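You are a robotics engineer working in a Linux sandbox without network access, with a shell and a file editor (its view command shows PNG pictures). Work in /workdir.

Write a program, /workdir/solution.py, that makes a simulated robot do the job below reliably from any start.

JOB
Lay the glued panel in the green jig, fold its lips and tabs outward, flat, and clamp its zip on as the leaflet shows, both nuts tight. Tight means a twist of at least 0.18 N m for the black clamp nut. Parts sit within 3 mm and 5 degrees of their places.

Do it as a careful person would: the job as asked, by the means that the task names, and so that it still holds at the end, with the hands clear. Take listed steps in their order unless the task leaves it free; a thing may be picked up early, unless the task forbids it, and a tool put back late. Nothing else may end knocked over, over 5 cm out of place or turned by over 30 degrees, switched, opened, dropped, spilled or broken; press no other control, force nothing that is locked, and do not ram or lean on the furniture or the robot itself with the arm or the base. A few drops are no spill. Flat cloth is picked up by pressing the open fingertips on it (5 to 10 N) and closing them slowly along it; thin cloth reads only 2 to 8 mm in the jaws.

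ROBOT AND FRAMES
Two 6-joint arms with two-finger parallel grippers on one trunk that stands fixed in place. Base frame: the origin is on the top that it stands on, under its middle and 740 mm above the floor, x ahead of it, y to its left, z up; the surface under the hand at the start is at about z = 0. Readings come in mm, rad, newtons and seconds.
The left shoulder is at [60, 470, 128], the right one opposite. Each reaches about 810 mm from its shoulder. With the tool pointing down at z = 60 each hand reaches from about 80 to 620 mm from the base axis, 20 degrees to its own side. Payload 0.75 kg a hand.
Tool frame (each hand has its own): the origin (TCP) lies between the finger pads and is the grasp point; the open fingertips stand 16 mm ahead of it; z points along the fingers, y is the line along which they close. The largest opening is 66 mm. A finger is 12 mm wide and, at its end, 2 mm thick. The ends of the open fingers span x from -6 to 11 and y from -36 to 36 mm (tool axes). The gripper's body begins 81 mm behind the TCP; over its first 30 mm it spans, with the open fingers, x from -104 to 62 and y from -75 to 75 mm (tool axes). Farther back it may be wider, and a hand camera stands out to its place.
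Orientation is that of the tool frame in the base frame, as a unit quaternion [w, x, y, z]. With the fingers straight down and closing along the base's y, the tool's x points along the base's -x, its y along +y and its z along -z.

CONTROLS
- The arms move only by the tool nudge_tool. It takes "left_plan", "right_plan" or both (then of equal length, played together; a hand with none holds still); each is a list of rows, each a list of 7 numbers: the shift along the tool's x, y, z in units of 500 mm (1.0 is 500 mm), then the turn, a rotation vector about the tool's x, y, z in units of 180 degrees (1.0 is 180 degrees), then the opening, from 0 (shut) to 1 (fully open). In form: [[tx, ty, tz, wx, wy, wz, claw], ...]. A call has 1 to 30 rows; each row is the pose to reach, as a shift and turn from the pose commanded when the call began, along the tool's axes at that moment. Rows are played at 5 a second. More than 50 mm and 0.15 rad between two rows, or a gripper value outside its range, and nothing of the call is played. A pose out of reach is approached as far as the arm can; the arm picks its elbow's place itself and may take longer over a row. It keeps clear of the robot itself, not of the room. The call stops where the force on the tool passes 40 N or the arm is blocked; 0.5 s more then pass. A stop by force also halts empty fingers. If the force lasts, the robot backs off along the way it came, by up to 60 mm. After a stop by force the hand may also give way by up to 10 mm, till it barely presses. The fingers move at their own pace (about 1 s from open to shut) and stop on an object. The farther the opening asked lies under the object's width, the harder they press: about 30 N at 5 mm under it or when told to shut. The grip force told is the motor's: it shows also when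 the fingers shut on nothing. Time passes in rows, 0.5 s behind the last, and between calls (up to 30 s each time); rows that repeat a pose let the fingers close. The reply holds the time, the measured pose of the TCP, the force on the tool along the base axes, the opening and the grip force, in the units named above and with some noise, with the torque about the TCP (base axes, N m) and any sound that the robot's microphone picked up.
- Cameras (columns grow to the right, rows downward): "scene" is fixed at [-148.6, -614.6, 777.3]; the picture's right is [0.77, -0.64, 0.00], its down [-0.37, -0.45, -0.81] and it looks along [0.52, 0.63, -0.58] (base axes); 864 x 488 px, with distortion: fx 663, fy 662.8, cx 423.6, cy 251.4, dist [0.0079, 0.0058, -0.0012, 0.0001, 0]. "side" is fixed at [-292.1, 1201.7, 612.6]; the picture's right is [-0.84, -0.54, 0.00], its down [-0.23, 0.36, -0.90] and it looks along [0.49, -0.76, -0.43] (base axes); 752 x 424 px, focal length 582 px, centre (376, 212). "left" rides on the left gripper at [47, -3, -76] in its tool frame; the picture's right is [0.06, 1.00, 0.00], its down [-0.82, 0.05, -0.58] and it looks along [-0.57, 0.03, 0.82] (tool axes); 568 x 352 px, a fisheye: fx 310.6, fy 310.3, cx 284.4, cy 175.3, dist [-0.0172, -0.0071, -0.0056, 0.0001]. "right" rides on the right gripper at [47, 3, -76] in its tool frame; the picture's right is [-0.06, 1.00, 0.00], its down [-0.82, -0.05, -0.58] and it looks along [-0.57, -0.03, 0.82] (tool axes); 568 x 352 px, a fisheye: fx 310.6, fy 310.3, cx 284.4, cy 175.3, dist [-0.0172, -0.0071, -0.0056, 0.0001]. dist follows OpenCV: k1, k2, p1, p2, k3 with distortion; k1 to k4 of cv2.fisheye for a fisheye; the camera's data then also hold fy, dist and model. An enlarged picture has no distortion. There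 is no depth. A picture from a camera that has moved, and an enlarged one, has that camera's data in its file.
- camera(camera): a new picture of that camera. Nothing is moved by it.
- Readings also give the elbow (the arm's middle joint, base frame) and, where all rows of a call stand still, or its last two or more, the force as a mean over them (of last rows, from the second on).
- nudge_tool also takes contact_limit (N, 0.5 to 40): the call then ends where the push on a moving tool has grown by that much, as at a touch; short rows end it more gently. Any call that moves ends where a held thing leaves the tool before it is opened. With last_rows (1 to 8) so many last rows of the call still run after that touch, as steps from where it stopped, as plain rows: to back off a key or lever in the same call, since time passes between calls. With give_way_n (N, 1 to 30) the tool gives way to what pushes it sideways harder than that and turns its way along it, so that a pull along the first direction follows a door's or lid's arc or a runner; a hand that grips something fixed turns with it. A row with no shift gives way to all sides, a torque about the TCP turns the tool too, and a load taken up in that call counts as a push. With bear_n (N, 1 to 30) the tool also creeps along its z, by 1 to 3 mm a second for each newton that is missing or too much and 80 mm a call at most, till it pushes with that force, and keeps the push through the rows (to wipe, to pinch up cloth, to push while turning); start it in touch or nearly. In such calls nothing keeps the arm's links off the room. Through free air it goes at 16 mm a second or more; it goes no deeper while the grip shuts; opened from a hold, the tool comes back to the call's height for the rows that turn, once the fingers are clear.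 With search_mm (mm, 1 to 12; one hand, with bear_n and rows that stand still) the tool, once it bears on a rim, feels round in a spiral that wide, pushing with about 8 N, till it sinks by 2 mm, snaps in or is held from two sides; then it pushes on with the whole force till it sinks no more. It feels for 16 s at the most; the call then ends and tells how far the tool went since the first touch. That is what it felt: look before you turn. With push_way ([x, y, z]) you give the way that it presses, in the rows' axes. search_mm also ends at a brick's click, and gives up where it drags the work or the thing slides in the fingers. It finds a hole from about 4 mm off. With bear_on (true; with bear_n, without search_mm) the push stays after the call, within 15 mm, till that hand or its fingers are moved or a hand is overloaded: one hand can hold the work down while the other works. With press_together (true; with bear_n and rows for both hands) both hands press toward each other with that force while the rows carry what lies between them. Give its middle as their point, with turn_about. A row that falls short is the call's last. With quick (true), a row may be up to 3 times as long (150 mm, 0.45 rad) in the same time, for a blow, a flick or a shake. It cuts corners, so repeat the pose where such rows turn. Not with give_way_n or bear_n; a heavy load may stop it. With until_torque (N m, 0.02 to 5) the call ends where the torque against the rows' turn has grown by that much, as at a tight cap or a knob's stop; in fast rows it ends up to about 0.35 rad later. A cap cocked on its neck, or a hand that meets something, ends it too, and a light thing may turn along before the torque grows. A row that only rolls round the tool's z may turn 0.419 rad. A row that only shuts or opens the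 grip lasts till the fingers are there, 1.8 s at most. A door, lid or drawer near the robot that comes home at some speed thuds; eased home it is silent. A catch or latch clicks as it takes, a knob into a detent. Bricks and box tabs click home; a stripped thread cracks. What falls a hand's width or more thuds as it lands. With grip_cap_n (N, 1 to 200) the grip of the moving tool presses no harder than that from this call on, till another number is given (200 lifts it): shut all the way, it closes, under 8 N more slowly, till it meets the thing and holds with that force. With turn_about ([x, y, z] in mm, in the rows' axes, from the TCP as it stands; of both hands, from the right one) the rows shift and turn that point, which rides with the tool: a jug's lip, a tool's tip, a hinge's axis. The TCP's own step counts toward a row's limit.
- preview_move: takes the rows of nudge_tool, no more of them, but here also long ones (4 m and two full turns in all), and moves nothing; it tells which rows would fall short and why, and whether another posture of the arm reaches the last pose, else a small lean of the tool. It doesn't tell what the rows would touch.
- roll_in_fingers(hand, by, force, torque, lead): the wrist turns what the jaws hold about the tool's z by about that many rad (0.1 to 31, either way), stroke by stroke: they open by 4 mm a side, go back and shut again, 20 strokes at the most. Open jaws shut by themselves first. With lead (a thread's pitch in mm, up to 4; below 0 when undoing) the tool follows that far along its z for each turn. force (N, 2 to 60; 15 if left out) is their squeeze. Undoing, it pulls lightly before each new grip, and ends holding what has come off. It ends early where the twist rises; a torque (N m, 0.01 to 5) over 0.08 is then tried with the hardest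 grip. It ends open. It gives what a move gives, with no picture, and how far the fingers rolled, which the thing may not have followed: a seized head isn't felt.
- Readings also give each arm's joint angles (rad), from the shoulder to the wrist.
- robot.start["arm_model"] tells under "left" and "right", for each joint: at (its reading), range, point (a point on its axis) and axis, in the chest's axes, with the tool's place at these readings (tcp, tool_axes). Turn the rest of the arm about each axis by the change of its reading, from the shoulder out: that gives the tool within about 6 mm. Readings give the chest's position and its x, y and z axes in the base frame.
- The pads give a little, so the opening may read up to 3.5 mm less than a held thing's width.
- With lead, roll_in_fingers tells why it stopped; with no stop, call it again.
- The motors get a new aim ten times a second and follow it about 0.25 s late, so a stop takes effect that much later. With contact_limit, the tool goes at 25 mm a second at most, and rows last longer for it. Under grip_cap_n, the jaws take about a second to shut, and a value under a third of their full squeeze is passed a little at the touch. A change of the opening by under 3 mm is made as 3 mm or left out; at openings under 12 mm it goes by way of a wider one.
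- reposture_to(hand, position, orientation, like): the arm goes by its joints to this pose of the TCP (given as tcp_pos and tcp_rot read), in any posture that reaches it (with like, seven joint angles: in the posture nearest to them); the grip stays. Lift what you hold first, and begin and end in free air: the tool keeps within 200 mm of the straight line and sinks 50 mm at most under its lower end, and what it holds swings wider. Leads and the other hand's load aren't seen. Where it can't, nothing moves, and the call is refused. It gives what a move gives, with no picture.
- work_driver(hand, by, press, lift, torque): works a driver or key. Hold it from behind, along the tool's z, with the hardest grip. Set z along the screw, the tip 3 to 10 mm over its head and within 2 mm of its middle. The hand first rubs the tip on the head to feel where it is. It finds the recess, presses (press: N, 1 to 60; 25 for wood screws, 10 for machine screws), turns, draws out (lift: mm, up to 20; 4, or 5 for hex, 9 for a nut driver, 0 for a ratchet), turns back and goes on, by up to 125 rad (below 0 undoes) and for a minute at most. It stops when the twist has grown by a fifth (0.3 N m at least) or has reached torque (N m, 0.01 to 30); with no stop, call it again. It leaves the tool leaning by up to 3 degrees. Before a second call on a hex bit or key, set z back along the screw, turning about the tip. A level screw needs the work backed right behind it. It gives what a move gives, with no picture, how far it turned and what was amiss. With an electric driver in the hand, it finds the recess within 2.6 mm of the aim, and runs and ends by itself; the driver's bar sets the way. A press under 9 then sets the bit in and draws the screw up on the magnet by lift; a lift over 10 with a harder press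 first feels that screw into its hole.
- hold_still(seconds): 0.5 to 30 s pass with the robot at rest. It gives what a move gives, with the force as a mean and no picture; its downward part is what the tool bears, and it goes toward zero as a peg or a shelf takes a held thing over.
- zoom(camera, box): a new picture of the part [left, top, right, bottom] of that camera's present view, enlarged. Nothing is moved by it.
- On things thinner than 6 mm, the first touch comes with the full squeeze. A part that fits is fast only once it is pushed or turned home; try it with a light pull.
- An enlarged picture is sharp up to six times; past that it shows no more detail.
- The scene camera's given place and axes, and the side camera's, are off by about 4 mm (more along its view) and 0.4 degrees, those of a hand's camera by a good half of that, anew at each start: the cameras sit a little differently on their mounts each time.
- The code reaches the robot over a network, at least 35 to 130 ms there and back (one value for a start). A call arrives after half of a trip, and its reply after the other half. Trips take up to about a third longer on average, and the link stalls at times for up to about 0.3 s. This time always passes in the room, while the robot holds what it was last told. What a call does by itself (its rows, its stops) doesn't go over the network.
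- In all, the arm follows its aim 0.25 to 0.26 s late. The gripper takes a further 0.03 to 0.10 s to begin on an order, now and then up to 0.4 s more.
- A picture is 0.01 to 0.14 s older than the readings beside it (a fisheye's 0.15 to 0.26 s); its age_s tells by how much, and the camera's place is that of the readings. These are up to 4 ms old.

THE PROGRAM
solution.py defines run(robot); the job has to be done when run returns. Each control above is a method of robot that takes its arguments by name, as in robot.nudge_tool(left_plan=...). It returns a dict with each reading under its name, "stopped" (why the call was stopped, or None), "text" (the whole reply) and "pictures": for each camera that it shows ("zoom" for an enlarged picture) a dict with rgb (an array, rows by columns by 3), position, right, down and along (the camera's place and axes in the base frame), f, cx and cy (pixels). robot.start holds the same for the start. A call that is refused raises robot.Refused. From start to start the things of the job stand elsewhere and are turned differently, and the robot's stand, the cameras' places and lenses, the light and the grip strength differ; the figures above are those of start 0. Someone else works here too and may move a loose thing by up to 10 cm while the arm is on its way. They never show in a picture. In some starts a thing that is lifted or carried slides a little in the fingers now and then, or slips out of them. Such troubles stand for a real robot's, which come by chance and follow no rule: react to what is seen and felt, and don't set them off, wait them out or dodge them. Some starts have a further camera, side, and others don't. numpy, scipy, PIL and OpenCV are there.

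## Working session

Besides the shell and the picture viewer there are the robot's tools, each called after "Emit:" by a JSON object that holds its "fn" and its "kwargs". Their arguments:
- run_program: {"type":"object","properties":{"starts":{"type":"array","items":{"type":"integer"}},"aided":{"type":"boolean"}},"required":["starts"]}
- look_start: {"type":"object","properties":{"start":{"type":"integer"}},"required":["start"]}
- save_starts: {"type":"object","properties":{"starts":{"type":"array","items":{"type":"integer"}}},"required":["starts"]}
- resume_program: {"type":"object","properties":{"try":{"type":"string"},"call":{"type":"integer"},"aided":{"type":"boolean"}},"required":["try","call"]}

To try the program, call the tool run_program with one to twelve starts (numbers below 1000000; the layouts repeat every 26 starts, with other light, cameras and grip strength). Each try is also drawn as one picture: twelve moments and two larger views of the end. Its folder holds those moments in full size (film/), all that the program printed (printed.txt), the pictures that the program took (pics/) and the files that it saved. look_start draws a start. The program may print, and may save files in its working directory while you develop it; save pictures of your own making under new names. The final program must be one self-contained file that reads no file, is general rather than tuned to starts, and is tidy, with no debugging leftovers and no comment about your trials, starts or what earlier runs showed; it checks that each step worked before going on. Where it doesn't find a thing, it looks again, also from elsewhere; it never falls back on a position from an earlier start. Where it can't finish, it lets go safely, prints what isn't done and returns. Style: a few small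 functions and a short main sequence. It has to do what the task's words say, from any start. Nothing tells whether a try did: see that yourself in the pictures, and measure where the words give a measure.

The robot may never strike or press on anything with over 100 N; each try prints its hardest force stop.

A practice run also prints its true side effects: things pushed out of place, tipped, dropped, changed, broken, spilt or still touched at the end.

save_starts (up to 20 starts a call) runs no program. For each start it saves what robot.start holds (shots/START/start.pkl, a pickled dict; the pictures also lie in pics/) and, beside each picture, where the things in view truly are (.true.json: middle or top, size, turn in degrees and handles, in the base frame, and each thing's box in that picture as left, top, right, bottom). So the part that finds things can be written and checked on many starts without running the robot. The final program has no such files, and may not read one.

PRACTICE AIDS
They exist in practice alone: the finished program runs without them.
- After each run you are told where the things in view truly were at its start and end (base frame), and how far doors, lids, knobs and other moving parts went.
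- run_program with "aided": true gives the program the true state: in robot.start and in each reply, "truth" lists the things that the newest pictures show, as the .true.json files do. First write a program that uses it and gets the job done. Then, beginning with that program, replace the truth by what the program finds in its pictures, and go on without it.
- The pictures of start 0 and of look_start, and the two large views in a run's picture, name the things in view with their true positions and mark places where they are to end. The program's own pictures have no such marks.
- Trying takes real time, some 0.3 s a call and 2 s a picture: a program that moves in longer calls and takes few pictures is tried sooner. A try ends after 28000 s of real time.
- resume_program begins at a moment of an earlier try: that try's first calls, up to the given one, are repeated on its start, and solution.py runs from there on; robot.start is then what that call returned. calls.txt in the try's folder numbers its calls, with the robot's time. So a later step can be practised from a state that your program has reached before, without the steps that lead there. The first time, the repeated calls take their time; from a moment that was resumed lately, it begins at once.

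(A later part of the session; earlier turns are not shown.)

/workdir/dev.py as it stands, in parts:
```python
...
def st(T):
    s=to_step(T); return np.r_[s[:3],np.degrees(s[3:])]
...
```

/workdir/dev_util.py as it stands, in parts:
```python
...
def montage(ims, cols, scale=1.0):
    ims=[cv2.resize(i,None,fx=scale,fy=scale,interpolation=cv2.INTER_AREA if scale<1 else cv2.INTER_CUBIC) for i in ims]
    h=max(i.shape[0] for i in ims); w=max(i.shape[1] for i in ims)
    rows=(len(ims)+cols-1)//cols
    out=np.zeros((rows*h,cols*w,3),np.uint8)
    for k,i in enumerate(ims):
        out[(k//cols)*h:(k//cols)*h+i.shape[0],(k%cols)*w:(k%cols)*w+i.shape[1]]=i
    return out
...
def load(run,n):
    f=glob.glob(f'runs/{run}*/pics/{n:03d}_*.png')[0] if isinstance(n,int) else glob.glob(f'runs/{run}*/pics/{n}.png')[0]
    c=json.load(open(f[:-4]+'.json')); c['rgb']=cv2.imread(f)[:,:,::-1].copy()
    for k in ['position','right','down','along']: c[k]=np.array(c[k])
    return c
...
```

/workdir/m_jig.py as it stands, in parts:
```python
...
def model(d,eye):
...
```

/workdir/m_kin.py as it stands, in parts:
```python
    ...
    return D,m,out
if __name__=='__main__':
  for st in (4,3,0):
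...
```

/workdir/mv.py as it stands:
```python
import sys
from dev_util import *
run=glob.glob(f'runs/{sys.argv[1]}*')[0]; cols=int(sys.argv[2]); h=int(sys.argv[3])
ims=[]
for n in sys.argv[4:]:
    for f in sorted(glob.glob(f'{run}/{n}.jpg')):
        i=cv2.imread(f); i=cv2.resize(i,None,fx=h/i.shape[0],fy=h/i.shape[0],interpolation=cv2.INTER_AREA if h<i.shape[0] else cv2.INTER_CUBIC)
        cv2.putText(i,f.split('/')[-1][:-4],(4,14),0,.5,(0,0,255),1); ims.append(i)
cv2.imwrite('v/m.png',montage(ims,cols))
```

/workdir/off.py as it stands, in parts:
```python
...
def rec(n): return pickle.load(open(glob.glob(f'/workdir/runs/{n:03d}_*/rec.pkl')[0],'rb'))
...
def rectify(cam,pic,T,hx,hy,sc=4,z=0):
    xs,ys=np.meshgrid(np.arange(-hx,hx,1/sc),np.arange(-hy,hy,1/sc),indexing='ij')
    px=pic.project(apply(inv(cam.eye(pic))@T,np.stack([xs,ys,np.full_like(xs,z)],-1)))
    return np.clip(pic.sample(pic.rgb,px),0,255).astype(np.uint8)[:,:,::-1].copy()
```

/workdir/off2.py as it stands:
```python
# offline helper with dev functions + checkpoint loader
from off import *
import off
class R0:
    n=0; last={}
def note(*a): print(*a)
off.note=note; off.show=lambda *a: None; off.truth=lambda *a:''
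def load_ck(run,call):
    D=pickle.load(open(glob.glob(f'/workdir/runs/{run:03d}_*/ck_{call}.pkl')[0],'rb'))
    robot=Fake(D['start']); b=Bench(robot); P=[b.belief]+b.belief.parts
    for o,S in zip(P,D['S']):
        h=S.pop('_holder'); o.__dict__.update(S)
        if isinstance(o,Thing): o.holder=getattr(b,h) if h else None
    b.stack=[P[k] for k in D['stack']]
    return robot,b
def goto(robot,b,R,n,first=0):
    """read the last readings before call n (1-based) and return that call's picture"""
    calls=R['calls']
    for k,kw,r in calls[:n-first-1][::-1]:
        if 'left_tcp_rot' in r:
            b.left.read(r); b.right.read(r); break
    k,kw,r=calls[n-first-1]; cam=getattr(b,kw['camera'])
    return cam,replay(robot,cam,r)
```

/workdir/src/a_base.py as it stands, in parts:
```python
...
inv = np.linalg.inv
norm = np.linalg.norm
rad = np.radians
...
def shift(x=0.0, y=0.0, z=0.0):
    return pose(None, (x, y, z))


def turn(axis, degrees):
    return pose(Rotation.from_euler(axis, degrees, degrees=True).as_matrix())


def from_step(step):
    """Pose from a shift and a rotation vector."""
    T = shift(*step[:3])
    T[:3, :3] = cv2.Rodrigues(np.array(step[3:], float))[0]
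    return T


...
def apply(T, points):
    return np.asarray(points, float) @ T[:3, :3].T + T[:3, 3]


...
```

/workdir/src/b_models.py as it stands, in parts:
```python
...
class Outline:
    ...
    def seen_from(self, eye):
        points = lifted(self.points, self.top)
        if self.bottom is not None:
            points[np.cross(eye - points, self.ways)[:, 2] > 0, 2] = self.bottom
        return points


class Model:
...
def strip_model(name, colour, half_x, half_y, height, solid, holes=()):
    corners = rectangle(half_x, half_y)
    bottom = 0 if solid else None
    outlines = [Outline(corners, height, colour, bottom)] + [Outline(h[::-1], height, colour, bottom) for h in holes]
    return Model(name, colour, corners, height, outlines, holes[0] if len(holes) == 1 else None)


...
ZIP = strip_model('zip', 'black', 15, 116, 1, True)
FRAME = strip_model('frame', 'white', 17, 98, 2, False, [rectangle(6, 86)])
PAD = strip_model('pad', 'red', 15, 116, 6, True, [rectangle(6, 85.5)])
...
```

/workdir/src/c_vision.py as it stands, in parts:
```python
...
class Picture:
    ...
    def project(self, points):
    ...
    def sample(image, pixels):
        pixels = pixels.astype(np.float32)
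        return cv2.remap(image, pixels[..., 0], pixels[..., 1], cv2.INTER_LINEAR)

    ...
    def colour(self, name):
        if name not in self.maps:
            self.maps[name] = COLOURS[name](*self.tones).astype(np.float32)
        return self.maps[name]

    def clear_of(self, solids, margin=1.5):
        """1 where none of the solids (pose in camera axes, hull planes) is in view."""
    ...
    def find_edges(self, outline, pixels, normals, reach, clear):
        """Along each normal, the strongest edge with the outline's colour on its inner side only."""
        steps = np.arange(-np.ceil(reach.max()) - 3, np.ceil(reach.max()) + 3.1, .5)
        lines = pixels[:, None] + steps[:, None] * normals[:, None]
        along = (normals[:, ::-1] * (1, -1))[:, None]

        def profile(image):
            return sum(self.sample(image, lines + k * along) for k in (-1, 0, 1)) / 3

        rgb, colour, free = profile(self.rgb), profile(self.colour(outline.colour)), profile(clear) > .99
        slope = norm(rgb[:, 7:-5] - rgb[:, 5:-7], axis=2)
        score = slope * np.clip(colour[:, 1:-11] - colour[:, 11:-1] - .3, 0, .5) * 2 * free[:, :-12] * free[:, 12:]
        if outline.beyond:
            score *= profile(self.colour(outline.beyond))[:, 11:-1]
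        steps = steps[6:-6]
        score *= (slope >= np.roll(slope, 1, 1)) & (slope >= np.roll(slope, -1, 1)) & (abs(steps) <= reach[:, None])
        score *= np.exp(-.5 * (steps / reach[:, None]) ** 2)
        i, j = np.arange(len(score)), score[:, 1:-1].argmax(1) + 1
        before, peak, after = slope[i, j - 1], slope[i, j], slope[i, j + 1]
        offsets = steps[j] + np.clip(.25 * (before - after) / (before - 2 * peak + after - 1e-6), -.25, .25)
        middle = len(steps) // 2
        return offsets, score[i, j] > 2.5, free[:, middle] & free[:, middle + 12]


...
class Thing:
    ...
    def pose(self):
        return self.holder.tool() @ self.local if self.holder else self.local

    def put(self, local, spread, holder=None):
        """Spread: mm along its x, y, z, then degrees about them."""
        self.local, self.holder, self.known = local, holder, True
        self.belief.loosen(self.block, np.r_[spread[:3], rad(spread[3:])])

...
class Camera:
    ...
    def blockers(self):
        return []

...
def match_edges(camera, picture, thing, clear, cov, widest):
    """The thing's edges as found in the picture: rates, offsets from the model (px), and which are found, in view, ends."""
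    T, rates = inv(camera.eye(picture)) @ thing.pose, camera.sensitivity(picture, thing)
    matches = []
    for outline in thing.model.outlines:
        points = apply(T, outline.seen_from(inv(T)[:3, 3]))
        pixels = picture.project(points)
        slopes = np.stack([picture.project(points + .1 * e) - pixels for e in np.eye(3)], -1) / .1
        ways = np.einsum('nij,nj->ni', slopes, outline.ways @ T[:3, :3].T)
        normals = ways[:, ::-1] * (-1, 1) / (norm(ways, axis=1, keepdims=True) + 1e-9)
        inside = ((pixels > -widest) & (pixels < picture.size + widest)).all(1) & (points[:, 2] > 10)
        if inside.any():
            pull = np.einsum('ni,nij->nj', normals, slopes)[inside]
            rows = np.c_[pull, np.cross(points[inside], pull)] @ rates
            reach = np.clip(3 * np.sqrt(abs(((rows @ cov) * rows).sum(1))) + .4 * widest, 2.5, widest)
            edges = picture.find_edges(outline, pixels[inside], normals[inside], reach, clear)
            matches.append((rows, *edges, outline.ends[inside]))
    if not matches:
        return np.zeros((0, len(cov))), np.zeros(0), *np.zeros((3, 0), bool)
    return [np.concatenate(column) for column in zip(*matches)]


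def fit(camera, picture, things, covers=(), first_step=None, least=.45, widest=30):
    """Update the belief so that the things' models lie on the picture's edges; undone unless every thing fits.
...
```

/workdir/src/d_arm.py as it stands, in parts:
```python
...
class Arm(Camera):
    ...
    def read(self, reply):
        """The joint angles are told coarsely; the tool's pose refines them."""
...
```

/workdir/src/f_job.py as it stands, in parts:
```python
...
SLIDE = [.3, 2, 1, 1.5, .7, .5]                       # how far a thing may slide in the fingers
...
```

```bash
cd /workdir && cut -c1-230 runs/028_start0/log.txt; ls runs/028_start0/*.jpg | xargs -n1 basename | tr '\n' ' '
```

```text
[65] recognise zip scene [0.9, '123/140 e24/24'] True [381.7  -80.8   12.91  -1.35   1.34  70.82]
[65] recognise zip scene [1.1, '93/140 e0/24'] False [402.51 -89.98  14.05  -0.01  -0.01  70.  ]
[65] recognise zip scene [0.9, '87/140 e6/24'] True [427.6  -96.73  13.08  -1.31   1.38  70.74]
[67] jig [1.0, '133/171 e38/65']
[67] recognise zip right [0.3, '138/140 e24/24'] True [380.65 -81.96  12.78  -0.46   0.9   71.13]
[67] slider [np.float32(8.597844), np.float32(4.788491)]
[67] seated? zip [  47.41 -247.05   -8.63   -0.01    0.01   71.11]
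[67] grasp zip left 15 90 20 30
[71] pregrasp [0.9, '83/88 e12/12'] [380.5  -82.19  13.95  -0.01   0.03  71.09]
[73] down [-0.1  -0.4  -0.63 -0.12 -0.   -0.03] [-4.   8.5 -1.8]
[74] grip 29.4 7.7 TRUE [384.0, -81.0, 17.0] y-19.0 t0 [14.0, 20.0]
[75] lifted 29.4 TRUE [384.0, -82.0, 35.0] y-19.0 t0 [32.0, 38.0]
[78] jig [1.6, '21/19 e0/0']
[78] in hand [1.1, '48/51 e0/0'] [  16.53   -0.06   20.8  -115.6   115.31  -22.08] in jig [-0.15  0.62 44.78  1.28 -0.45  0.09] TRUE [335.0, 165.0, 48.0] y-90.0 t2 [41.0, 54.0]
[80] jig [0.5, '22/22 e0/0']
[80] in hand [0.1, '33/50 e0/0'] [  16.55   -0.05   20.73 -115.39  115.07  -22.44] in jig [-0.06  0.14 34.29  0.49  0.01  0.06] TRUE [335.0, 165.0, 37.0] y-90.0 t1 [33.0, 41.0]
[81] lowered [ 0.41  0.07 24.02  0.07 -0.07  0.12] [-1.9  0.9 -1.1] TRUE [336.0, 165.0, 27.0] y-90.0 t1 [24.0, 30.0]
[82] released TRUE [336.0, 165.0, 25.0] y-90.0 t0 [23.0, 28.0]
[85] jig [0.2, '115/171 e42/91']
[85] recognise zip left [6.1, '124/140 e17/24'] True [333.01 162.71  24.86  -0.34   4.85  -0.  ]
[85] slider [np.float32(9.1117115), np.float32(4.9636683)]
[85] seated? zip [-0.34 -1.85  2.36 -0.33  4.84  0.  ]
[85] checkpoint zip
[87] recognise frame scene [0.2, '216/216 e32/32'] True [ 358.75 -145.53   14.83    0.29   -0.58   71.  ]
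[87] recognise frame scene [0.6, '167/216 e2/32'] False [ 332.47 -135.06   13.93    0.     -0.     70.  ]
[87] recognise frame scene [0.5, '165/216 e1/32'] False [ 387.5 -155.    14.     0.     0.    70. ]
[89] jig [0.3, '96/135 e31/58']
[89] recognise frame right [0.2, '208/216 e24/32'] True [ 359.48 -144.97   14.02    0.28   -0.84   71.02]
[89] seated? frame [  26.13 -309.53   -9.65    0.02   -0.04   71.05]
[89] seated? frame [ -26.13  309.53   -9.65   -0.04   -0.02 -108.95]
[89] grasp frame right -45 -90 25 30
[91] pregrasp [0.2, '110/114 e12/16'] [ 359.7  -144.98   13.99    0.01   -0.02   71.11]
[95] down [-0.16 -0.52 -0.97 -0.21 -0.09  0.02] [-2.8 -2.  -2. ]
[96] grip 33.2 7.5 TRUE [362.0, -144.0, 15.0] y-19.0 t0 [14.0, 16.0]
[97] trouble the right hand was stopped: stopped in row 3 (right hand): the held thing left the tool; the commanded pose is now the measured one 15.7 TRUE [362.0, -144.0, 15.0] y-19.0 t0 [14.0, 16.0]
[101] jig [0.2, '91/137 e32/64']
[101] recognise frame right [0.3, '209/216 e25/32'] True [ 359.68 -145.09   14.25    0.72   -0.82   71.12]
[101] seated? frame [  26.14 -309.43   -9.63    0.02   -0.04   71.1 ]
[101] seated? frame [ -26.14  309.43   -9.63   -0.05   -0.02 -108.9 ]
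[101] grasp frame right -45 -90 25 30
[103] pregrasp [0.4, '114/118 e12/16'] [ 359.74 -145.01   14.      0.02   -0.03   71.19]
[109] down [ 0.65 -0.36  0.12  0.17  0.27 -0.01] [1.4 1.1 0.4]
[110] grip 33.6 7.9 TRUE [362.0, -144.0, 15.0] y-19.0 t0 [14.0, 16.0]
[111] lifted 33.6 TRUE [361.0, -145.0, 33.0] y-19.0 t0 [31.0, 34.0]
[113] jig [0.7, '33/45 e5/15']
[113] in hand [0.2, '37/82 e0/16'] [ 44.17  -0.    33.45 113.42 113.42  25.19] in jig [ 1.55 -0.45 41.73 -0.   -0.57 -0.14] TRUE [337.0, 164.0, 43.0] y-90.0 t1 [42.0, 44.0]
[113] trouble the frame has slipped 33.6 TRUE [337.0, 164.0, 43.0] y-90.0 t1 [42.0, 44.0]
[118] jig [0.5, '111/164 e41/87']
[118] recognise frame left [4.2, '192/216 e24/32'] True [334.46 163.9   25.73   1.34   0.07  -0.37]
[118] seated? frame [ 0.94 -0.7   2.13  1.35  0.06 -0.4 ]
[118] checkpoint frame
[120] recognise pad scene [2.1, '146/232 e23/32'] True [440.76 176.45   9.18  -0.91   1.71  -1.63]
[120] recognise pad scene [5.7, '135/232 e23/32'] True [437.31 172.18  13.3   -1.21   1.69  -2.07]
[120] recognise pad scene [3.9, '150/232 e23/32'] True [443.38 179.85   5.89  -0.67   1.53  -1.42]
[122] jig [0.0, '1/1 e1/1']
[122] recognise pad left [1.9, '196/232 e26/32'] True [435.83 169.58  12.3   -0.65  -2.42  -1.66]
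[122] seated? pad [102.34   4.96 -13.28  -0.64  -2.43  -1.7 ]
[122] seated? pad [-102.34   -4.96  -13.28    3.78   -1.    178.26]
[122] grasp pad left 0 -90 0 30
[124] pregrasp [3.8, '149/153 e16/16'] [434.89 169.11  13.1    0.26  -1.43  -1.57]
[128] down [-0.6   0.57 -0.59  0.04 -0.16 -0.06] [-6.8  5.8 -2.4]
[129] grip 28.7 10.0 TRUE [438.0, 169.0, 17.0] y-92.0 t0 [14.0, 20.0]
[130] lifted 28.7 TRUE [439.0, 168.0, 36.0] y-91.0 t0 [33.0, 39.0]
[132] jig [0.6, '27/27 e9/9']
[132] in hand [4.7, '132/137 e15/16'] [   0.65   -0.06   17.89 -126.8  -126.97   -1.48] in jig [-0.04 -1.07 42.78 -0.51  1.    0.06] TRUE [335.0, 166.0, 48.0] y-90.0 t2 [44.0, 52.0]
[140] jig [0.9, '32/37 e11/13']
[140] in hand [0.7, '118/138 e16/16'] [   0.23   -0.12   18.05 -126.4  -126.5    -2.26] in jig [ 0.81 -0.39 33.7   0.1   0.82  0.02] TRUE [336.0, 167.0, 39.0] y-90.0 t1 [35.0, 43.0]
[141] lowered [ 0.55 -0.44 25.34  0.04  0.06  0.17] [ 3.2 -4.3  0.9] TRUE [336.0, 167.0, 31.0] y-90.0 t2 [24.0, 37.0]
[142] released TRUE [336.0, 167.0, 31.0] y-90.0 t2 [25.0, 37.0]
[145] jig [0.2, '113/164 e44/91']
[145] recognise pad left [1.0, '205/232 e29/32'] True [333.58 166.1   29.31   0.79  -1.48   0.04]
[145] seated? pad [ 0.2   1.45  3.71  0.8  -1.49 -0.  ]
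[145] seated? pad [ -0.2   -1.45   3.71   2.34   1.26 179.98]
[145] grasp pad left 0 -90 0 30
[147] pregrasp [4.9, '151/156 e14/16'] [334.05 165.95  28.84   0.92  -0.77   0.21]
[150] down [ 0.2   0.57  0.45 -0.01  0.06  0.12] [ 0.1 -0.1 -1.8]
[151] grip 28.7 10.4 TRUE [336.0, 167.0, 31.0] y-90.0 t1 [25.0, 37.0]
[152] lifted 28.7 TRUE [337.0, 166.0, 51.0] y-90.0 t1 [46.0, 57.0]
[154] jig [1.8, '26/26 e9/9']
[154] in hand [3.2, '135/137 e16/16'] [   0.01    0.     16.81 -126.78 -127.04   -0.47] in jig [-0.12 -2.68 41.24  0.17  0.75 -0.04] TRUE [335.0, 165.0, 46.0] y-90.0 t1 [42.0, 50.0]
[157] jig [0.3, '32/33 e12/13']
[157] in hand [0.5, '126/138 e16/16'] [  -0.55   -0.06   16.82 -126.45 -126.68   -1.04] in jig [ 0.15 -0.55 34.49  0.02  0.49  0.13] TRUE [335.0, 167.0, 39.0] y-90.0 t0 [36.0, 43.0]
[158] lowered [ 0.28  0.35 26.26  0.05  0.04  0.18] [-0.2 -1.6 -0.7] TRUE [335.0, 168.0, 31.0] y-90.0 t2 [24.0, 38.0]
[159] released TRUE [335.0, 168.0, 31.0] y-90.0 t2 [25.0, 38.0]
[162] jig [0.5, '113/163 e44/91']
[162] recognise pad left [1.1, '205/232 e29/32'] True [332.95 167.18  30.53   0.47  -1.31  -0.07]
[162] seated? pad [-0.35  2.44  4.93  0.48 -1.32 -0.12]
[162] seated? pad [  0.35  -2.44   4.93   2.08   0.75 179.87]
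[162] grasp pad left 0 -90 0 30
[164] pregrasp [7.6, '150/157 e13/16'] [333.57 166.26  29.91   1.16  -0.53   0.12]
[166] down [-0.58  0.48  0.33 -0.13 -0.1   0.05] [-0.2  0.2 -1.3]
[167] grip 28.7 10.6 TRUE [336.0, 168.0, 31.0] y-90.0 t2 [25.0, 38.0]
[168] lifted 28.7 TRUE [337.0, 167.0, 52.0] y-90.0 t2 [45.0, 58.0]
[170] jig [3.2, '22/22 e7/7']
[170] in hand [3.5, '136/137 e16/16'] [   1.23   -0.01   17.49 -127.05 -126.91   -0.05] in jig [-1.05 -0.93 40.23  0.45  0.54 -0.27] TRUE [335.0, 167.0, 45.0] y-90.0 t1 [41.0, 50.0]
[173] jig [0.6, '28/42 e9/20']
[173] in hand [0.5, '123/137 e16/16'] [   1.31   -0.06   17.43 -126.76 -126.57   -0.78] in jig [ 0.06 -0.27 33.34  0.02  0.65  0.08] TRUE [335.0, 167.0, 38.0] y-90.0 t0 [35.0, 42.0]
[174] lowered [ 0.64  0.69 26.04  0.17  0.07  0.2 ] [ 3.6 -4.7  5. ] TRUE [336.0, 168.0, 31.0] y-90.0 t2 [24.0, 38.0]
[175] released TRUE [336.0, 168.0, 31.0] y-90.0 t2 [25.0, 38.0]
[178] jig [0.5, '114/164 e45/91']
[178] recognise pad left [1.0, '197/232 e30/32'] True [333.4  167.65  30.79   0.21  -0.86  -0.19]
[178] seated? pad [ 0.13  2.88  5.19  0.23 -0.87 -0.24]
[178] seated? pad [ -0.13  -2.88   5.19   1.37   0.35 179.75]
[178] grasp pad left 0 -90 0 30
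[180] pregrasp [7.5, '147/156 e13/16'] [333.85 166.77  30.16   1.01  -0.29   0.06]
[183] down [ 0.48  0.45 -0.34 -0.    0.08  0.31] [ 0.5  0.8 -1.1]
[184] grip 28.7 11.4 TRUE [336.0, 168.0, 31.0] y-90.0 t2 [25.0, 38.0]
[185] lifted 28.7 TRUE [337.0, 167.0, 51.0] y-90.0 t2 [45.0, 57.0]
[187] jig [3.0, '23/23 e7/7']
[187] in hand [4.1, '138/138 e16/16'] [  -0.2    -0.02   18.23 -126.97 -127.01   -0.12] in jig [-2.02 -0.65 41.36  0.55  0.53  0.08] TRUE [334.0, 167.0, 46.0] y-90.0 t1 [42.0, 51.0]
[191] jig [1.9, '33/41 e11/19']
[191] in hand [0.2, '123/138 e15/16'] [  -0.39   -0.05   18.24 -126.77 -126.79   -0.45] in jig [ 0.48 -0.41 33.62  0.08  0.27  0.1 ] TRUE [336.0, 167.0, 39.0] y-90.0 t0 [35.0, 42.0]
[192] lowered [-0.29  0.16 26.07 -0.13  0.09  0.1 ] [ 0.3 -1.7 -1.1] TRUE [335.0, 168.0, 31.0] y-90.0 t2 [24.0, 38.0]
[193] released TRUE [335.0, 168.0, 31.0] y-90.0 t2 [25.0, 38.0]
[196] jig [0.3, '109/163 e41/91']
[196] recognise pad left [0.9, '198/232 e29/32'] True [332.62 167.35  30.73   0.33  -0.71  -0.01]
[196] seated? pad [-0.62  2.56  5.13  0.34 -0.73 -0.06]
[196] seated? pad [  0.62  -2.56   5.13   1.15   0.54 179.93]
[196] grasp pad left 0 -90 0 30
[198] pregrasp [6.2, '142/156 e12/16'] [333.04 166.69  30.2    1.1    0.03   0.2 ]
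[201] down [-0.11 -0.39  0.14  0.07 -0.1  -0.24] [ 1.1 -1.4 -1. ]
[202] grip 28.7 11.0 TRUE [335.0, 168.0, 32.0] y-90.0 t2 [25.0, 38.0]
[203] lifted 28.7 TRUE [336.0, 166.0, 51.0] y-90.0 t2 [45.0, 58.0]
[205] jig [2.3, '27/26 e9/8']
[205] in hand [4.0, '138/138 e16/16'] [   0.15   -0.     17.95 -126.73 -127.47    0.13] in jig [-1.31 -0.9  40.64  0.43  0.24 -0.45] TRUE [334.0, 167.0, 46.0] y-90.0 t1 [41.0, 50.0]
[210] jig [0.2, '28/38 e11/18']
[210] in hand [0.2, '126/140 e16/16'] [  -0.35   -0.04   17.96 -126.52 -127.18   -0.15] in jig [-0.31 -0.35 34.19  0.15  0.45  0.07] TRUE [335.0, 168.0, 39.0] y-90.0 t0 [36.0, 43.0]
[211] lowered [ 0.55 -0.55 26.66 -0.1   0.03  0.19] [-1.9  1.6 -1.6] TRUE [336.0, 167.0, 31.0] y-90.0 t1 [26.0, 37.0]
[212] released TRUE [336.0, 168.0, 31.0] y-90.0 t2 [25.0, 37.0]
[215] jig [0.7, '111/162 e44/91']
[215] recognise pad left [1.0, '202/232 e30/32'] True [333.41 166.73  30.04   0.77  -1.24  -0.05]
[215] seated? pad [ 0.21  1.89  4.45  0.78 -1.26 -0.11]
[215] seated? pad [ -0.21  -1.89   4.45   1.97   1.23 179.88]
[215] grasp pad left 0 -90 0 30
[217] pregrasp [5.9, '146/156 e12/16'] [334.07 166.31  29.52   1.08  -0.42   0.16]
[221] down [ 0.65  0.3  -0.27  0.06  0.05 -0.24] [-6.2  4.8 -2.8]
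[222] grip 28.7 9.9 TRUE [337.0, 168.0, 31.0] y-90.0 t2 [25.0, 38.0]
[223] lifted 28.7 TRUE [337.0, 167.0, 51.0] y-90.0 t2 [44.0, 57.0]
[225] jig [2.9, '27/27 e9/9']
[225] in hand [3.5, '135/138 e16/16'] [   0.1    -0.04   18.15 -126.46 -127.63   -0.41] in jig [-0.99 -0.04 40.73  0.55  0.52 -0.67] TRUE [335.0, 167.0, 46.0] y-91.0 t1 [41.0, 50.0]
[228] jig [1.2, '32/39 e13/17']
[228] in hand [0.2, '123/138 e15/16'] [  -0.17   -0.06   18.09 -126.31 -127.34   -0.63] in jig [ 0.5  -0.69 34.01  0.02  0.25  0.05] TRUE [336.0, 167.0, 39.0] y-90.0 t0 [35.0, 42.0]
[229] lowered [ 0.17 -0.2  26.57 -0.25 -0.02  0.11] [ 0.   0.7 -1.8] TRUE [336.0, 167.0, 31.0] y-90.0 t1 [25.0, 37.0]
[230] released TRUE [336.0, 167.0, 31.0] y-90.0 t2 [25.0, 37.0]
067_examine_zip.jpg 071_pregrasp_zip.jpg 078_inhand_zip.jpg 080_inhand_zip.jpg 085_examine_zip.jpg 089_examine_frame.jpg 091_pregrasp_frame.jpg 101_examine_frame.jpg 103_pregrasp_frame.jpg 113_inhand_frame.jpg 118_examine_frame.jpg 122_examine_pad.jpg 124_pregrasp_pad.jpg 132_inhand_pad.jpg 140_inhand_pad.jpg 145_examine_pad.jpg 147_pregrasp_pad.jpg 154_inhand_pad.jpg 157_inhand_pad.jpg 162_examine_pad.jpg 164_pregrasp_pad.jpg 170_inhand_pad.jpg 173_inhand_pad.jpg 178_examine_pad.jpg 180_pregrasp_pad.jpg 187_inhand_pad.jpg 191_inhand_pad.jpg 196_examine_pad.jpg 198_pregrasp_pad.jpg 205_inhand_pad.jpg 210_inhand_pad.jpg 215_examine_pad.jpg 217_pregrasp_pad.jpg 225_inhand_pad.jpg 228_inhand_pad.jpg 
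```

```bash
cd /workdir && python3 mv.py 028 2 480 085_* 113_* 118_* 145_*
```

```text
(no output)
```

View /workdir/v/m.png

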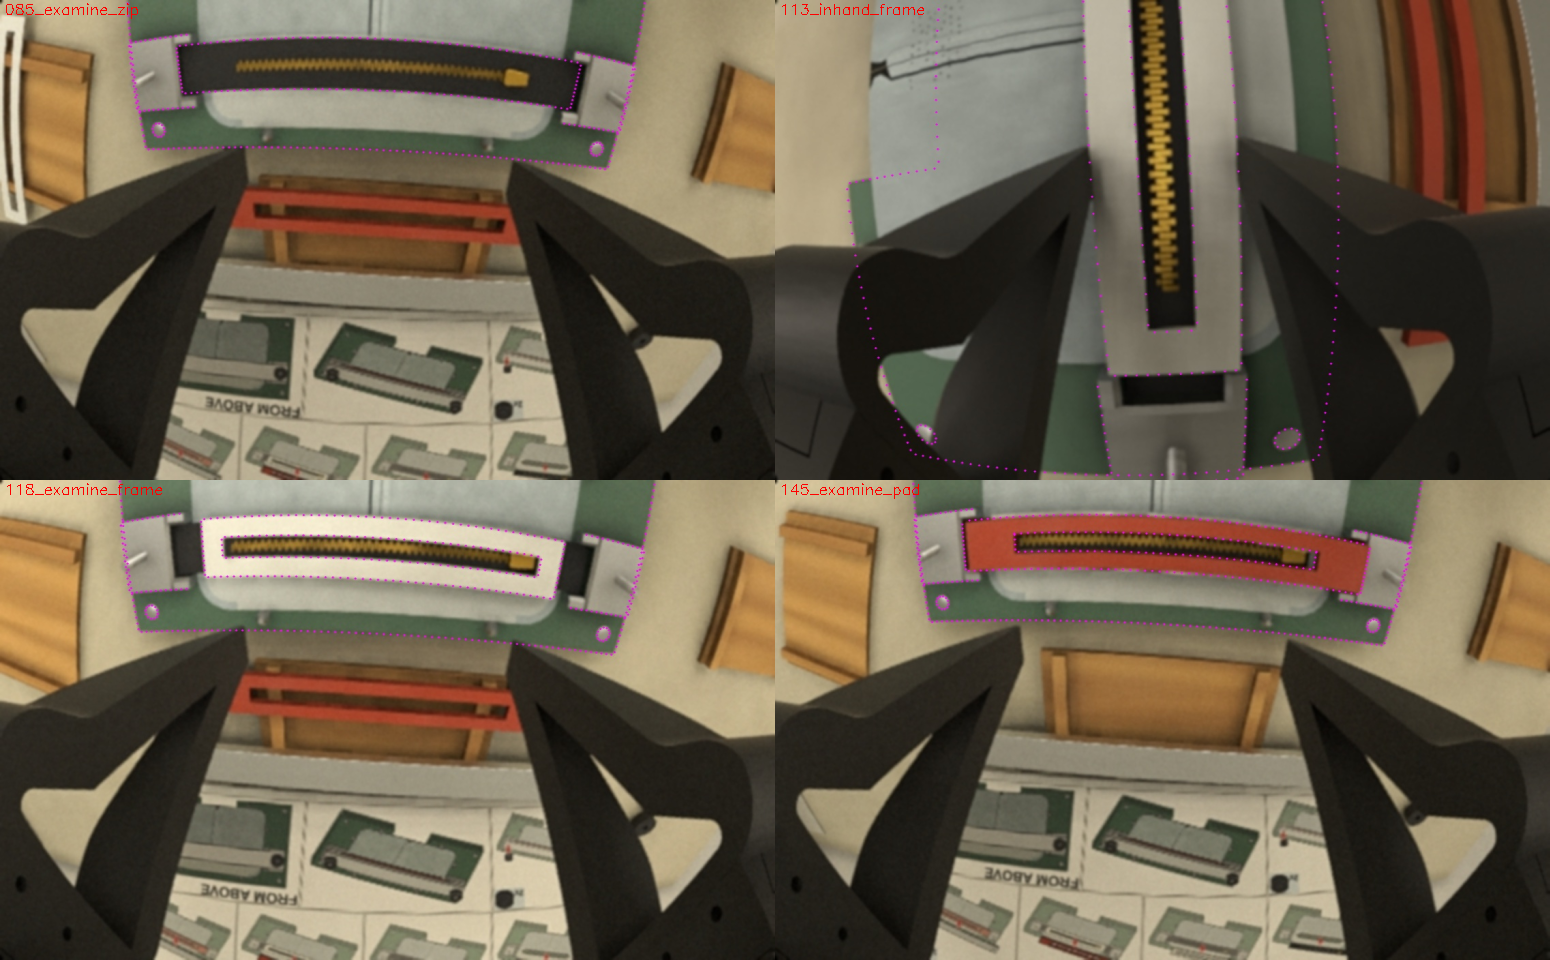

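```bash
cd /workdir && cat > m_fr3.py <<'EOF'
from off2 import *
robot,b=load_ck(28,85); R=rec(28)
cam,pic=goto(robot,b,R,113,63)
T=from_step(np.r_[44.17,0,33.45,rad([113.42,113.42,25.19])])
b.frame.put(T,SLIDE,cam)
eye=inv(cam.eye(pic))
for y in (-30,-50,-70,-92):
    px=pic.project(apply(eye@b.frame.pose,[(x,y,2) for x in (-22,-19,-14,-9,-4.5,4.5,9,14,19,22)]))[None]
    print(y); 
    for t in pic.tones: print('   ',pic.sample(t,px)[0])
print(cam.table)
ims=[np.clip(pic.rgb[:,:,::-1],0,255).astype(np.uint8)]+[cv2.cvtColor((pic.colour(c)*255).astype(np.uint8),cv2.COLOR_GRAY2BGR) for c in ('white','pale')]
for n in (91,118):
    cam,pic=goto(robot,b,R,n,63)
    ims+=[np.clip(pic.rgb[:,:,::-1],0,255).astype(np.uint8)]+[cv2.cvtColor((pic.colour(c)*255).astype(np.uint8),cv2.COLOR_GRAY2BGR) for c in ('white','pale')]
cv2.imwrite('v/m.png',montage(ims,3))
EOF
python3 m_fr3.py; python3 - <<'EOF'
import json
for t in json.load(open('/workdir/shots/0/pics/'+sorted(f for f in __import__('os').listdir('/workdir/shots/0/pics') if 'scene.true' in f)[0]))[:8]: print(t)
EOF
```

```text
-30
    [-0.09 -0.17  0.18  0.19 -1.98 -1.5   0.15  0.12 -0.39 -0.15]
    [-0.1  -0.1  -0.04 -0.05 -0.01 -0.03 -0.04 -0.04 -0.06 -0.07]
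    [0.15 0.16 0.11 0.11 0.08 0.12 0.11 0.11 0.1  0.12]
-50
    [-1.32 -1.32 -0.51 -0.14 -1.97 -1.58 -0.05 -0.17 -1.15 -1.14]
    [-0.01 -0.01 -0.03 -0.04 -0.01 -0.04 -0.04 -0.03 -0.02 -0.03]
    [0.08 0.07 0.09 0.1  0.08 0.11 0.1  0.11 0.09 0.09]
-70
    [-0.46 -0.46 -0.4  -0.39 -1.94 -1.8  -0.26 -0.24 -0.89 -0.79]
    [-0.1  -0.11 -0.03 -0.02  0.   -0.04 -0.04 -0.04 -0.06 -0.06]
    [0.15 0.14 0.07 0.08 0.08 0.12 0.07 0.08 0.1  0.09]
-92
    [-0.31 -0.44 -0.2  -0.25 -0.3  -0.23 -0.25 -0.21 -0.8  -0.61]
    [-0.11 -0.1  -0.03 -0.03 -0.02 -0.03 -0.04 -0.03 -0.1  -0.12]
    [0.14 0.15 0.08 0.07 0.07 0.07 0.07 0.08 0.12 0.11]
[163.41 150.54 120.54]Traceback (most recent call last):
  File "<stdin>", line 2, in <module>
KeyError: slice(None, 8, None)
```

View /workdir/v/m.png

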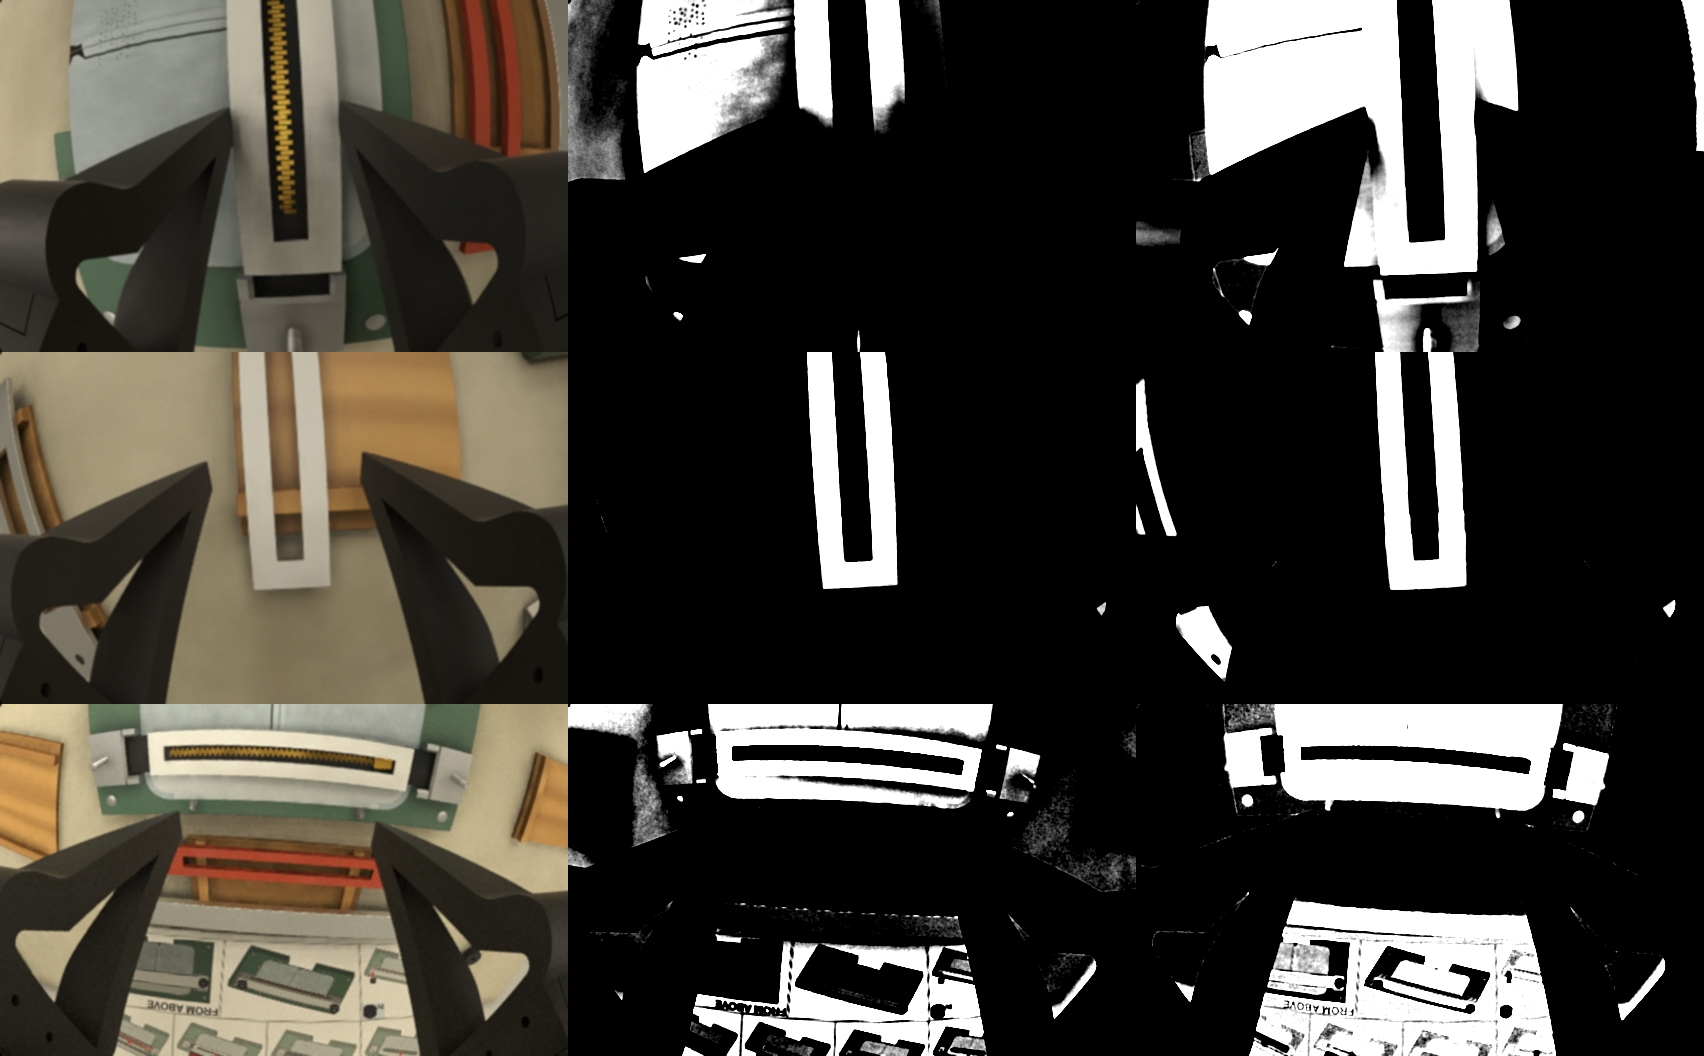

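```bash
cd /workdir && python3 - <<'EOF'
p='src/c_vision.py'; s=open(p).read()
s=s.replace("""        rgb, colour, free = profile(self.rgb), profile(self.colour(outline.colour)), profile(clear) > .99
        slope = norm(rgb[:, 7:-5] - rgb[:, 5:-7], axis=2)
        score = slope * np.clip(colour[:, 1:-11] - colour[:, 11:-1] - .3, 0, .5) * 2 * free[:, :-12] * free[:, 12:]
""","""        rgb, free = profile(self.rgb), profile(clear) > .99
        colours = np.array([profile(self.colour(name)) for name in outline.colour.split()])
        slope = norm(rgb[:, 7:-5] - rgb[:, 5:-7], axis=2)
        contrast = (colours[..., 1:-11] - colours[..., 11:-1]).max(0)
        score = slope * np.clip(contrast - .3, 0, .5) * 2 * free[:, :-12] * free[:, 12:]
""")
open(p,'w').write(s)
p='src/b_models.py'; s=open(p).read()
s=s.replace("return Model(name, colour, corners, height, outlines, holes","return Model(name, colour.split()[0], corners, height, outlines, holes")
s=s.replace("strip_model('frame', 'white',","strip_model('frame', 'white pale',")
open(p,'w').write(s)
EOF
cat > m_shape.py <<'EOF'
from off2 import *
def resid(cam,pic,thing):
    T=inv(cam.eye(pic))@thing.pose; clear=pic.clear_of([(inv(cam.eye(pic))@A,p) for A,p in cam.blockers()]); out=[]
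    for o in thing.model.outlines:
        P=apply(T,o.seen_from(inv(T)[:3,3])); px=pic.project(P)
        sl=np.stack([pic.project(P+.1*e)-px for e in np.eye(3)],-1)/.1
        w=np.einsum('nij,nj->ni',sl,o.ways@T[:3,:3].T); nr=w[:,::-1]*(-1,1)/norm(w,axis=1,keepdims=True)
        outw=np.c_[o.ways[:,1],-o.ways[:,0],0*o.ways[:,0]]
        rate=(np.einsum('nij,nj->ni',sl,outw@T[:3,:3].T)*nr).sum(1)
        off,found,shown=pic.find_edges(o,px,nr,np.full(len(px),3.5),clear)
        found&=((px>0)&(px<pic.size)).all(1)
        s=''
        for nm,d in (('+x',(1,0)),('-x',(-1,0)),('+y',(0,1)),('-y',(0,-1))):
            m=found&(outw[:,:2]@d>.9)
            if m.sum()>2: s+=f' {nm}:{np.median(off[m]/rate[m]):+.2f}({np.median(off[m]):+.2f}px,{m.sum()})'
        out.append(s)
    return out
if __name__=='__main__':
  R=rec(28)
  for ck,name,T,ns in [(85,'zip',shift(380.5,-82,14)@turn('z',71),(67,71)),(85,'frame',shift(359.6,-145,14)@turn('z',71),(89,91,101,103)),(118,'pad',shift(435,169,14)@turn('z',-1.6),(122,124)),(118,'bar',shift(499,167.5,14)@turn('z',-1.6),(122,145))]:
    for n in ns:
        robot,b=load_ck(28,ck); t=getattr(b,name)
        cam,pic=goto(robot,b,R,n,63); t.put(T,[4,4,.01,.01,.01,2]); ok=fit(cam,pic,[t])
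        print(name,n,cam.name,ok,cam.report,st(t.local))
        for s in resid(cam,pic,t): print('     ',s)
EOF
python3 m_shape.py; python3 - <<'EOF'
import json,glob
d=json.load(open(glob.glob('/workdir/shots/0/pics/*scene.true*')[0]))
for k,v in d.items():
    if isinstance(v,list):
        for t in v[:7]: print(t)
    else: print(k,v)
EOF
```

```text
zip 67 right True [0.3, '138/140 e24/24'] [380.78 -82.49  14.    -0.     0.    71.11]
       +x:-0.09(-0.11px,58) -x:-0.10(-0.13px,58) +y:-0.02(-0.02px,12) -y:-0.01(-0.01px,12)
zip 71 left True [0.4, '83/88 e12/12'] [380.52 -82.19  14.     0.     0.    71.04]
       +x:+0.01(+0.02px,37) -x:+0.02(+0.05px,36) +y:-0.01(-0.01px,12)
frame 89 right True [0.1, '209/216 e25/32'] [ 359.7  -145.     14.      0.     -0.     71.09]
       +x:+0.13(+0.16px,49) -x:+0.15(+0.19px,49) +y:-0.00(-0.00px,12) -y:+0.02(+0.02px,12)
       +x:+0.29(+0.37px,43) -x:+0.29(+0.35px,43) +y:+0.95(+1.12px,4) -y:+0.94(+1.13px,4)
frame 91 right True [0.1, '110/114 e12/16'] [ 359.8  -144.8    14.     -0.     -0.     71.12]
       +x:+0.00(+0.01px,26) -x:+0.01(+0.03px,26) -y:+0.02(+0.04px,12)
       +x:+0.19(+0.44px,23) -x:+0.17(+0.42px,23) +y:+0.97(+2.14px,4)
frame 101 right True [0.2, '208/216 e24/32'] [ 359.32 -145.17   14.      0.     -0.     71.15]
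       +x:+0.22(+0.27px,49) -x:+0.20(+0.25px,49) +y:-0.02(-0.02px,12) -y:+0.01(+0.01px,12)
       +x:+0.29(+0.37px,43) -x:+0.32(+0.41px,43) +y:+1.22(+1.44px,4) -y:+0.88(+1.07px,4)
frame 103 right True [0.2, '114/118 e12/16'] [ 360.03 -144.78   14.     -0.     -0.     71.24]
       +x:+0.01(+0.02px,27) -x:+0.01(+0.03px,27) -y:+0.03(+0.06px,12)
       +x:+0.19(+0.45px,24) -x:+0.17(+0.39px,24) +y:+0.98(+2.10px,4)
pad 122 left True [1.8, '180/232 e26/32'] [435.86 168.66  14.    -0.    -0.    -1.53]
       +x:-0.10(-0.12px,58) -x:+0.01(+0.01px,58) +y:-0.11(-0.12px,12) -y:-0.08(-0.09px,12)
       +x:-0.06(-0.08px,42) -x:-1.12(-1.41px,42) -y:-1.06(-1.29px,4)
pad 124 left True [0.1, '145/153 e12/16'] [434.81 169.9   14.     0.    -0.    -1.62]
       +x:-0.02(-0.05px,39) -x:-0.02(-0.04px,37) -y:-0.08(-0.07px,12)
       +x:-0.16(-0.31px,30) -x:-0.24(-0.49px,30) +y:-1.09(-1.29px,4)
bar 122 left True [0.4, '80/80 e1/1'] [498.34 169.19  14.     0.    -0.    -1.54]
       +x:+0.08(+0.09px,34) -x:+0.11(+0.12px,59)
      
      
bar 145 left True [0.2, '70/104 e0/0'] [497.89 167.52  14.    -0.    -0.    -1.38]
       +x:+0.21(+0.14px,20) -x:+0.14(+0.11px,49)
      
      
time_s 0.0
{'name': 'glued purse panel', 'centre': [341.0, 488.0, 15.0], 'size': [210.0, 139.0, 1.0], 'yaw': -89.0, 'tilt': 0, 'foot_top_z': [14.0, 15.0], 'box': [223, 191, 324, 253]}
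{'name': 'black zip', 'centre': [383.0, -82.0, 17.0], 'size': [232.0, 30.0, 5.0], 'yaw': -19.0, 'tilt': 0, 'foot_top_z': [14.0, 19.0], 'box': [399, 338, 539, 388]}
{'name': 'white stiffener frame', 'centre': [362.0, -144.0, 15.0], 'size': [196.0, 34.0, 2.0], 'yaw': -19.0, 'tilt': 0, 'foot_top_z': [14.0, 16.0], 'box': [424, 367, 542, 417]}
{'name': 'red press pad', 'centre': [438.0, 169.0, 17.0], 'size': [232.0, 30.0, 6.0], 'yaw': -92.0, 'tilt': 0, 'foot_top_z': [14.0, 20.0], 'box': [361, 241, 447, 309]}
{'name': 'press bar', 'centre': [502.0, 168.0, 18.0], 'size': [298.0, 32.0, 8.0], 'yaw': -92.0, 'tilt': 0, 'foot_top_z': [14.0, 22.0], 'box': [377, 222, 486, 305]}
{'name': 'black clamp nut', 'centre': [187.0, 311.0, 8.0], 'size': [28.0, 28.0, 15.0], 'yaw': 86.0, 'tilt': 0, 'foot_top_z': [0.0, 15.0], 'box': [237, 286, 253, 301]}
{'name': 'black clamp nut', 'centre': [575.0, 447.0, 8.0], 'size': [28.0, 28.0, 15.0], 'yaw': 150.0, 'tilt': 0, 'foot_top_z': [0.0, 15.0], 'box': [368, 189, 381, 199]}
```

```bash
cd /workdir && cat > m_sl.py <<'EOF'
from off2 import *
R=rec(28); ims=[]
def grid(im,hx,hy,sc,y0):
    for y in range(-hy,hy+1,5):
        cv2.line(im,((y+hy)*sc,0),((y+hy)*sc,10),(0,0,255),1); cv2.putText(im,str(y+y0),((y+hy)*sc-8,24),0,.4,(0,0,255),1)
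    for x in range(-hx,hx+1,1):
        cv2.line(im,(0,(x+hx)*sc),(14 if x%5==0 else 6,(x+hx)*sc),(0,0,255),1)
    return im
for n in (67,71,80):
    robot,b=load_ck(28,85); t=b.zip
    cam,pic=goto(robot,b,R,n,63)
    if n<75: t.put(shift(380.5,-82,14)@turn('z',71),[4,4,.01,.01,.01,2])
    else: t.put(from_step(np.r_[16.55,-0.05,20.73,rad([-115.39,115.07,-22.44])]),[.3,.1,.1,.1,.1,.5],cam)
    print(fit(cam,pic,[t]),cam.report)
    for y0,z in ((75,5),(-75,3)):
        ims.append(grid(rectify(cam,pic,t.pose@shift(0,y0),12,22,14,z=z),12,22,14,y0))
cv2.imwrite('v/m.png',montage(ims,2))
EOF
python3 m_sl.py
```

```text
True [0.3, '138/140 e24/24']
True [0.4, '83/88 e12/12']
True [0.0, '33/50 e0/0']
```

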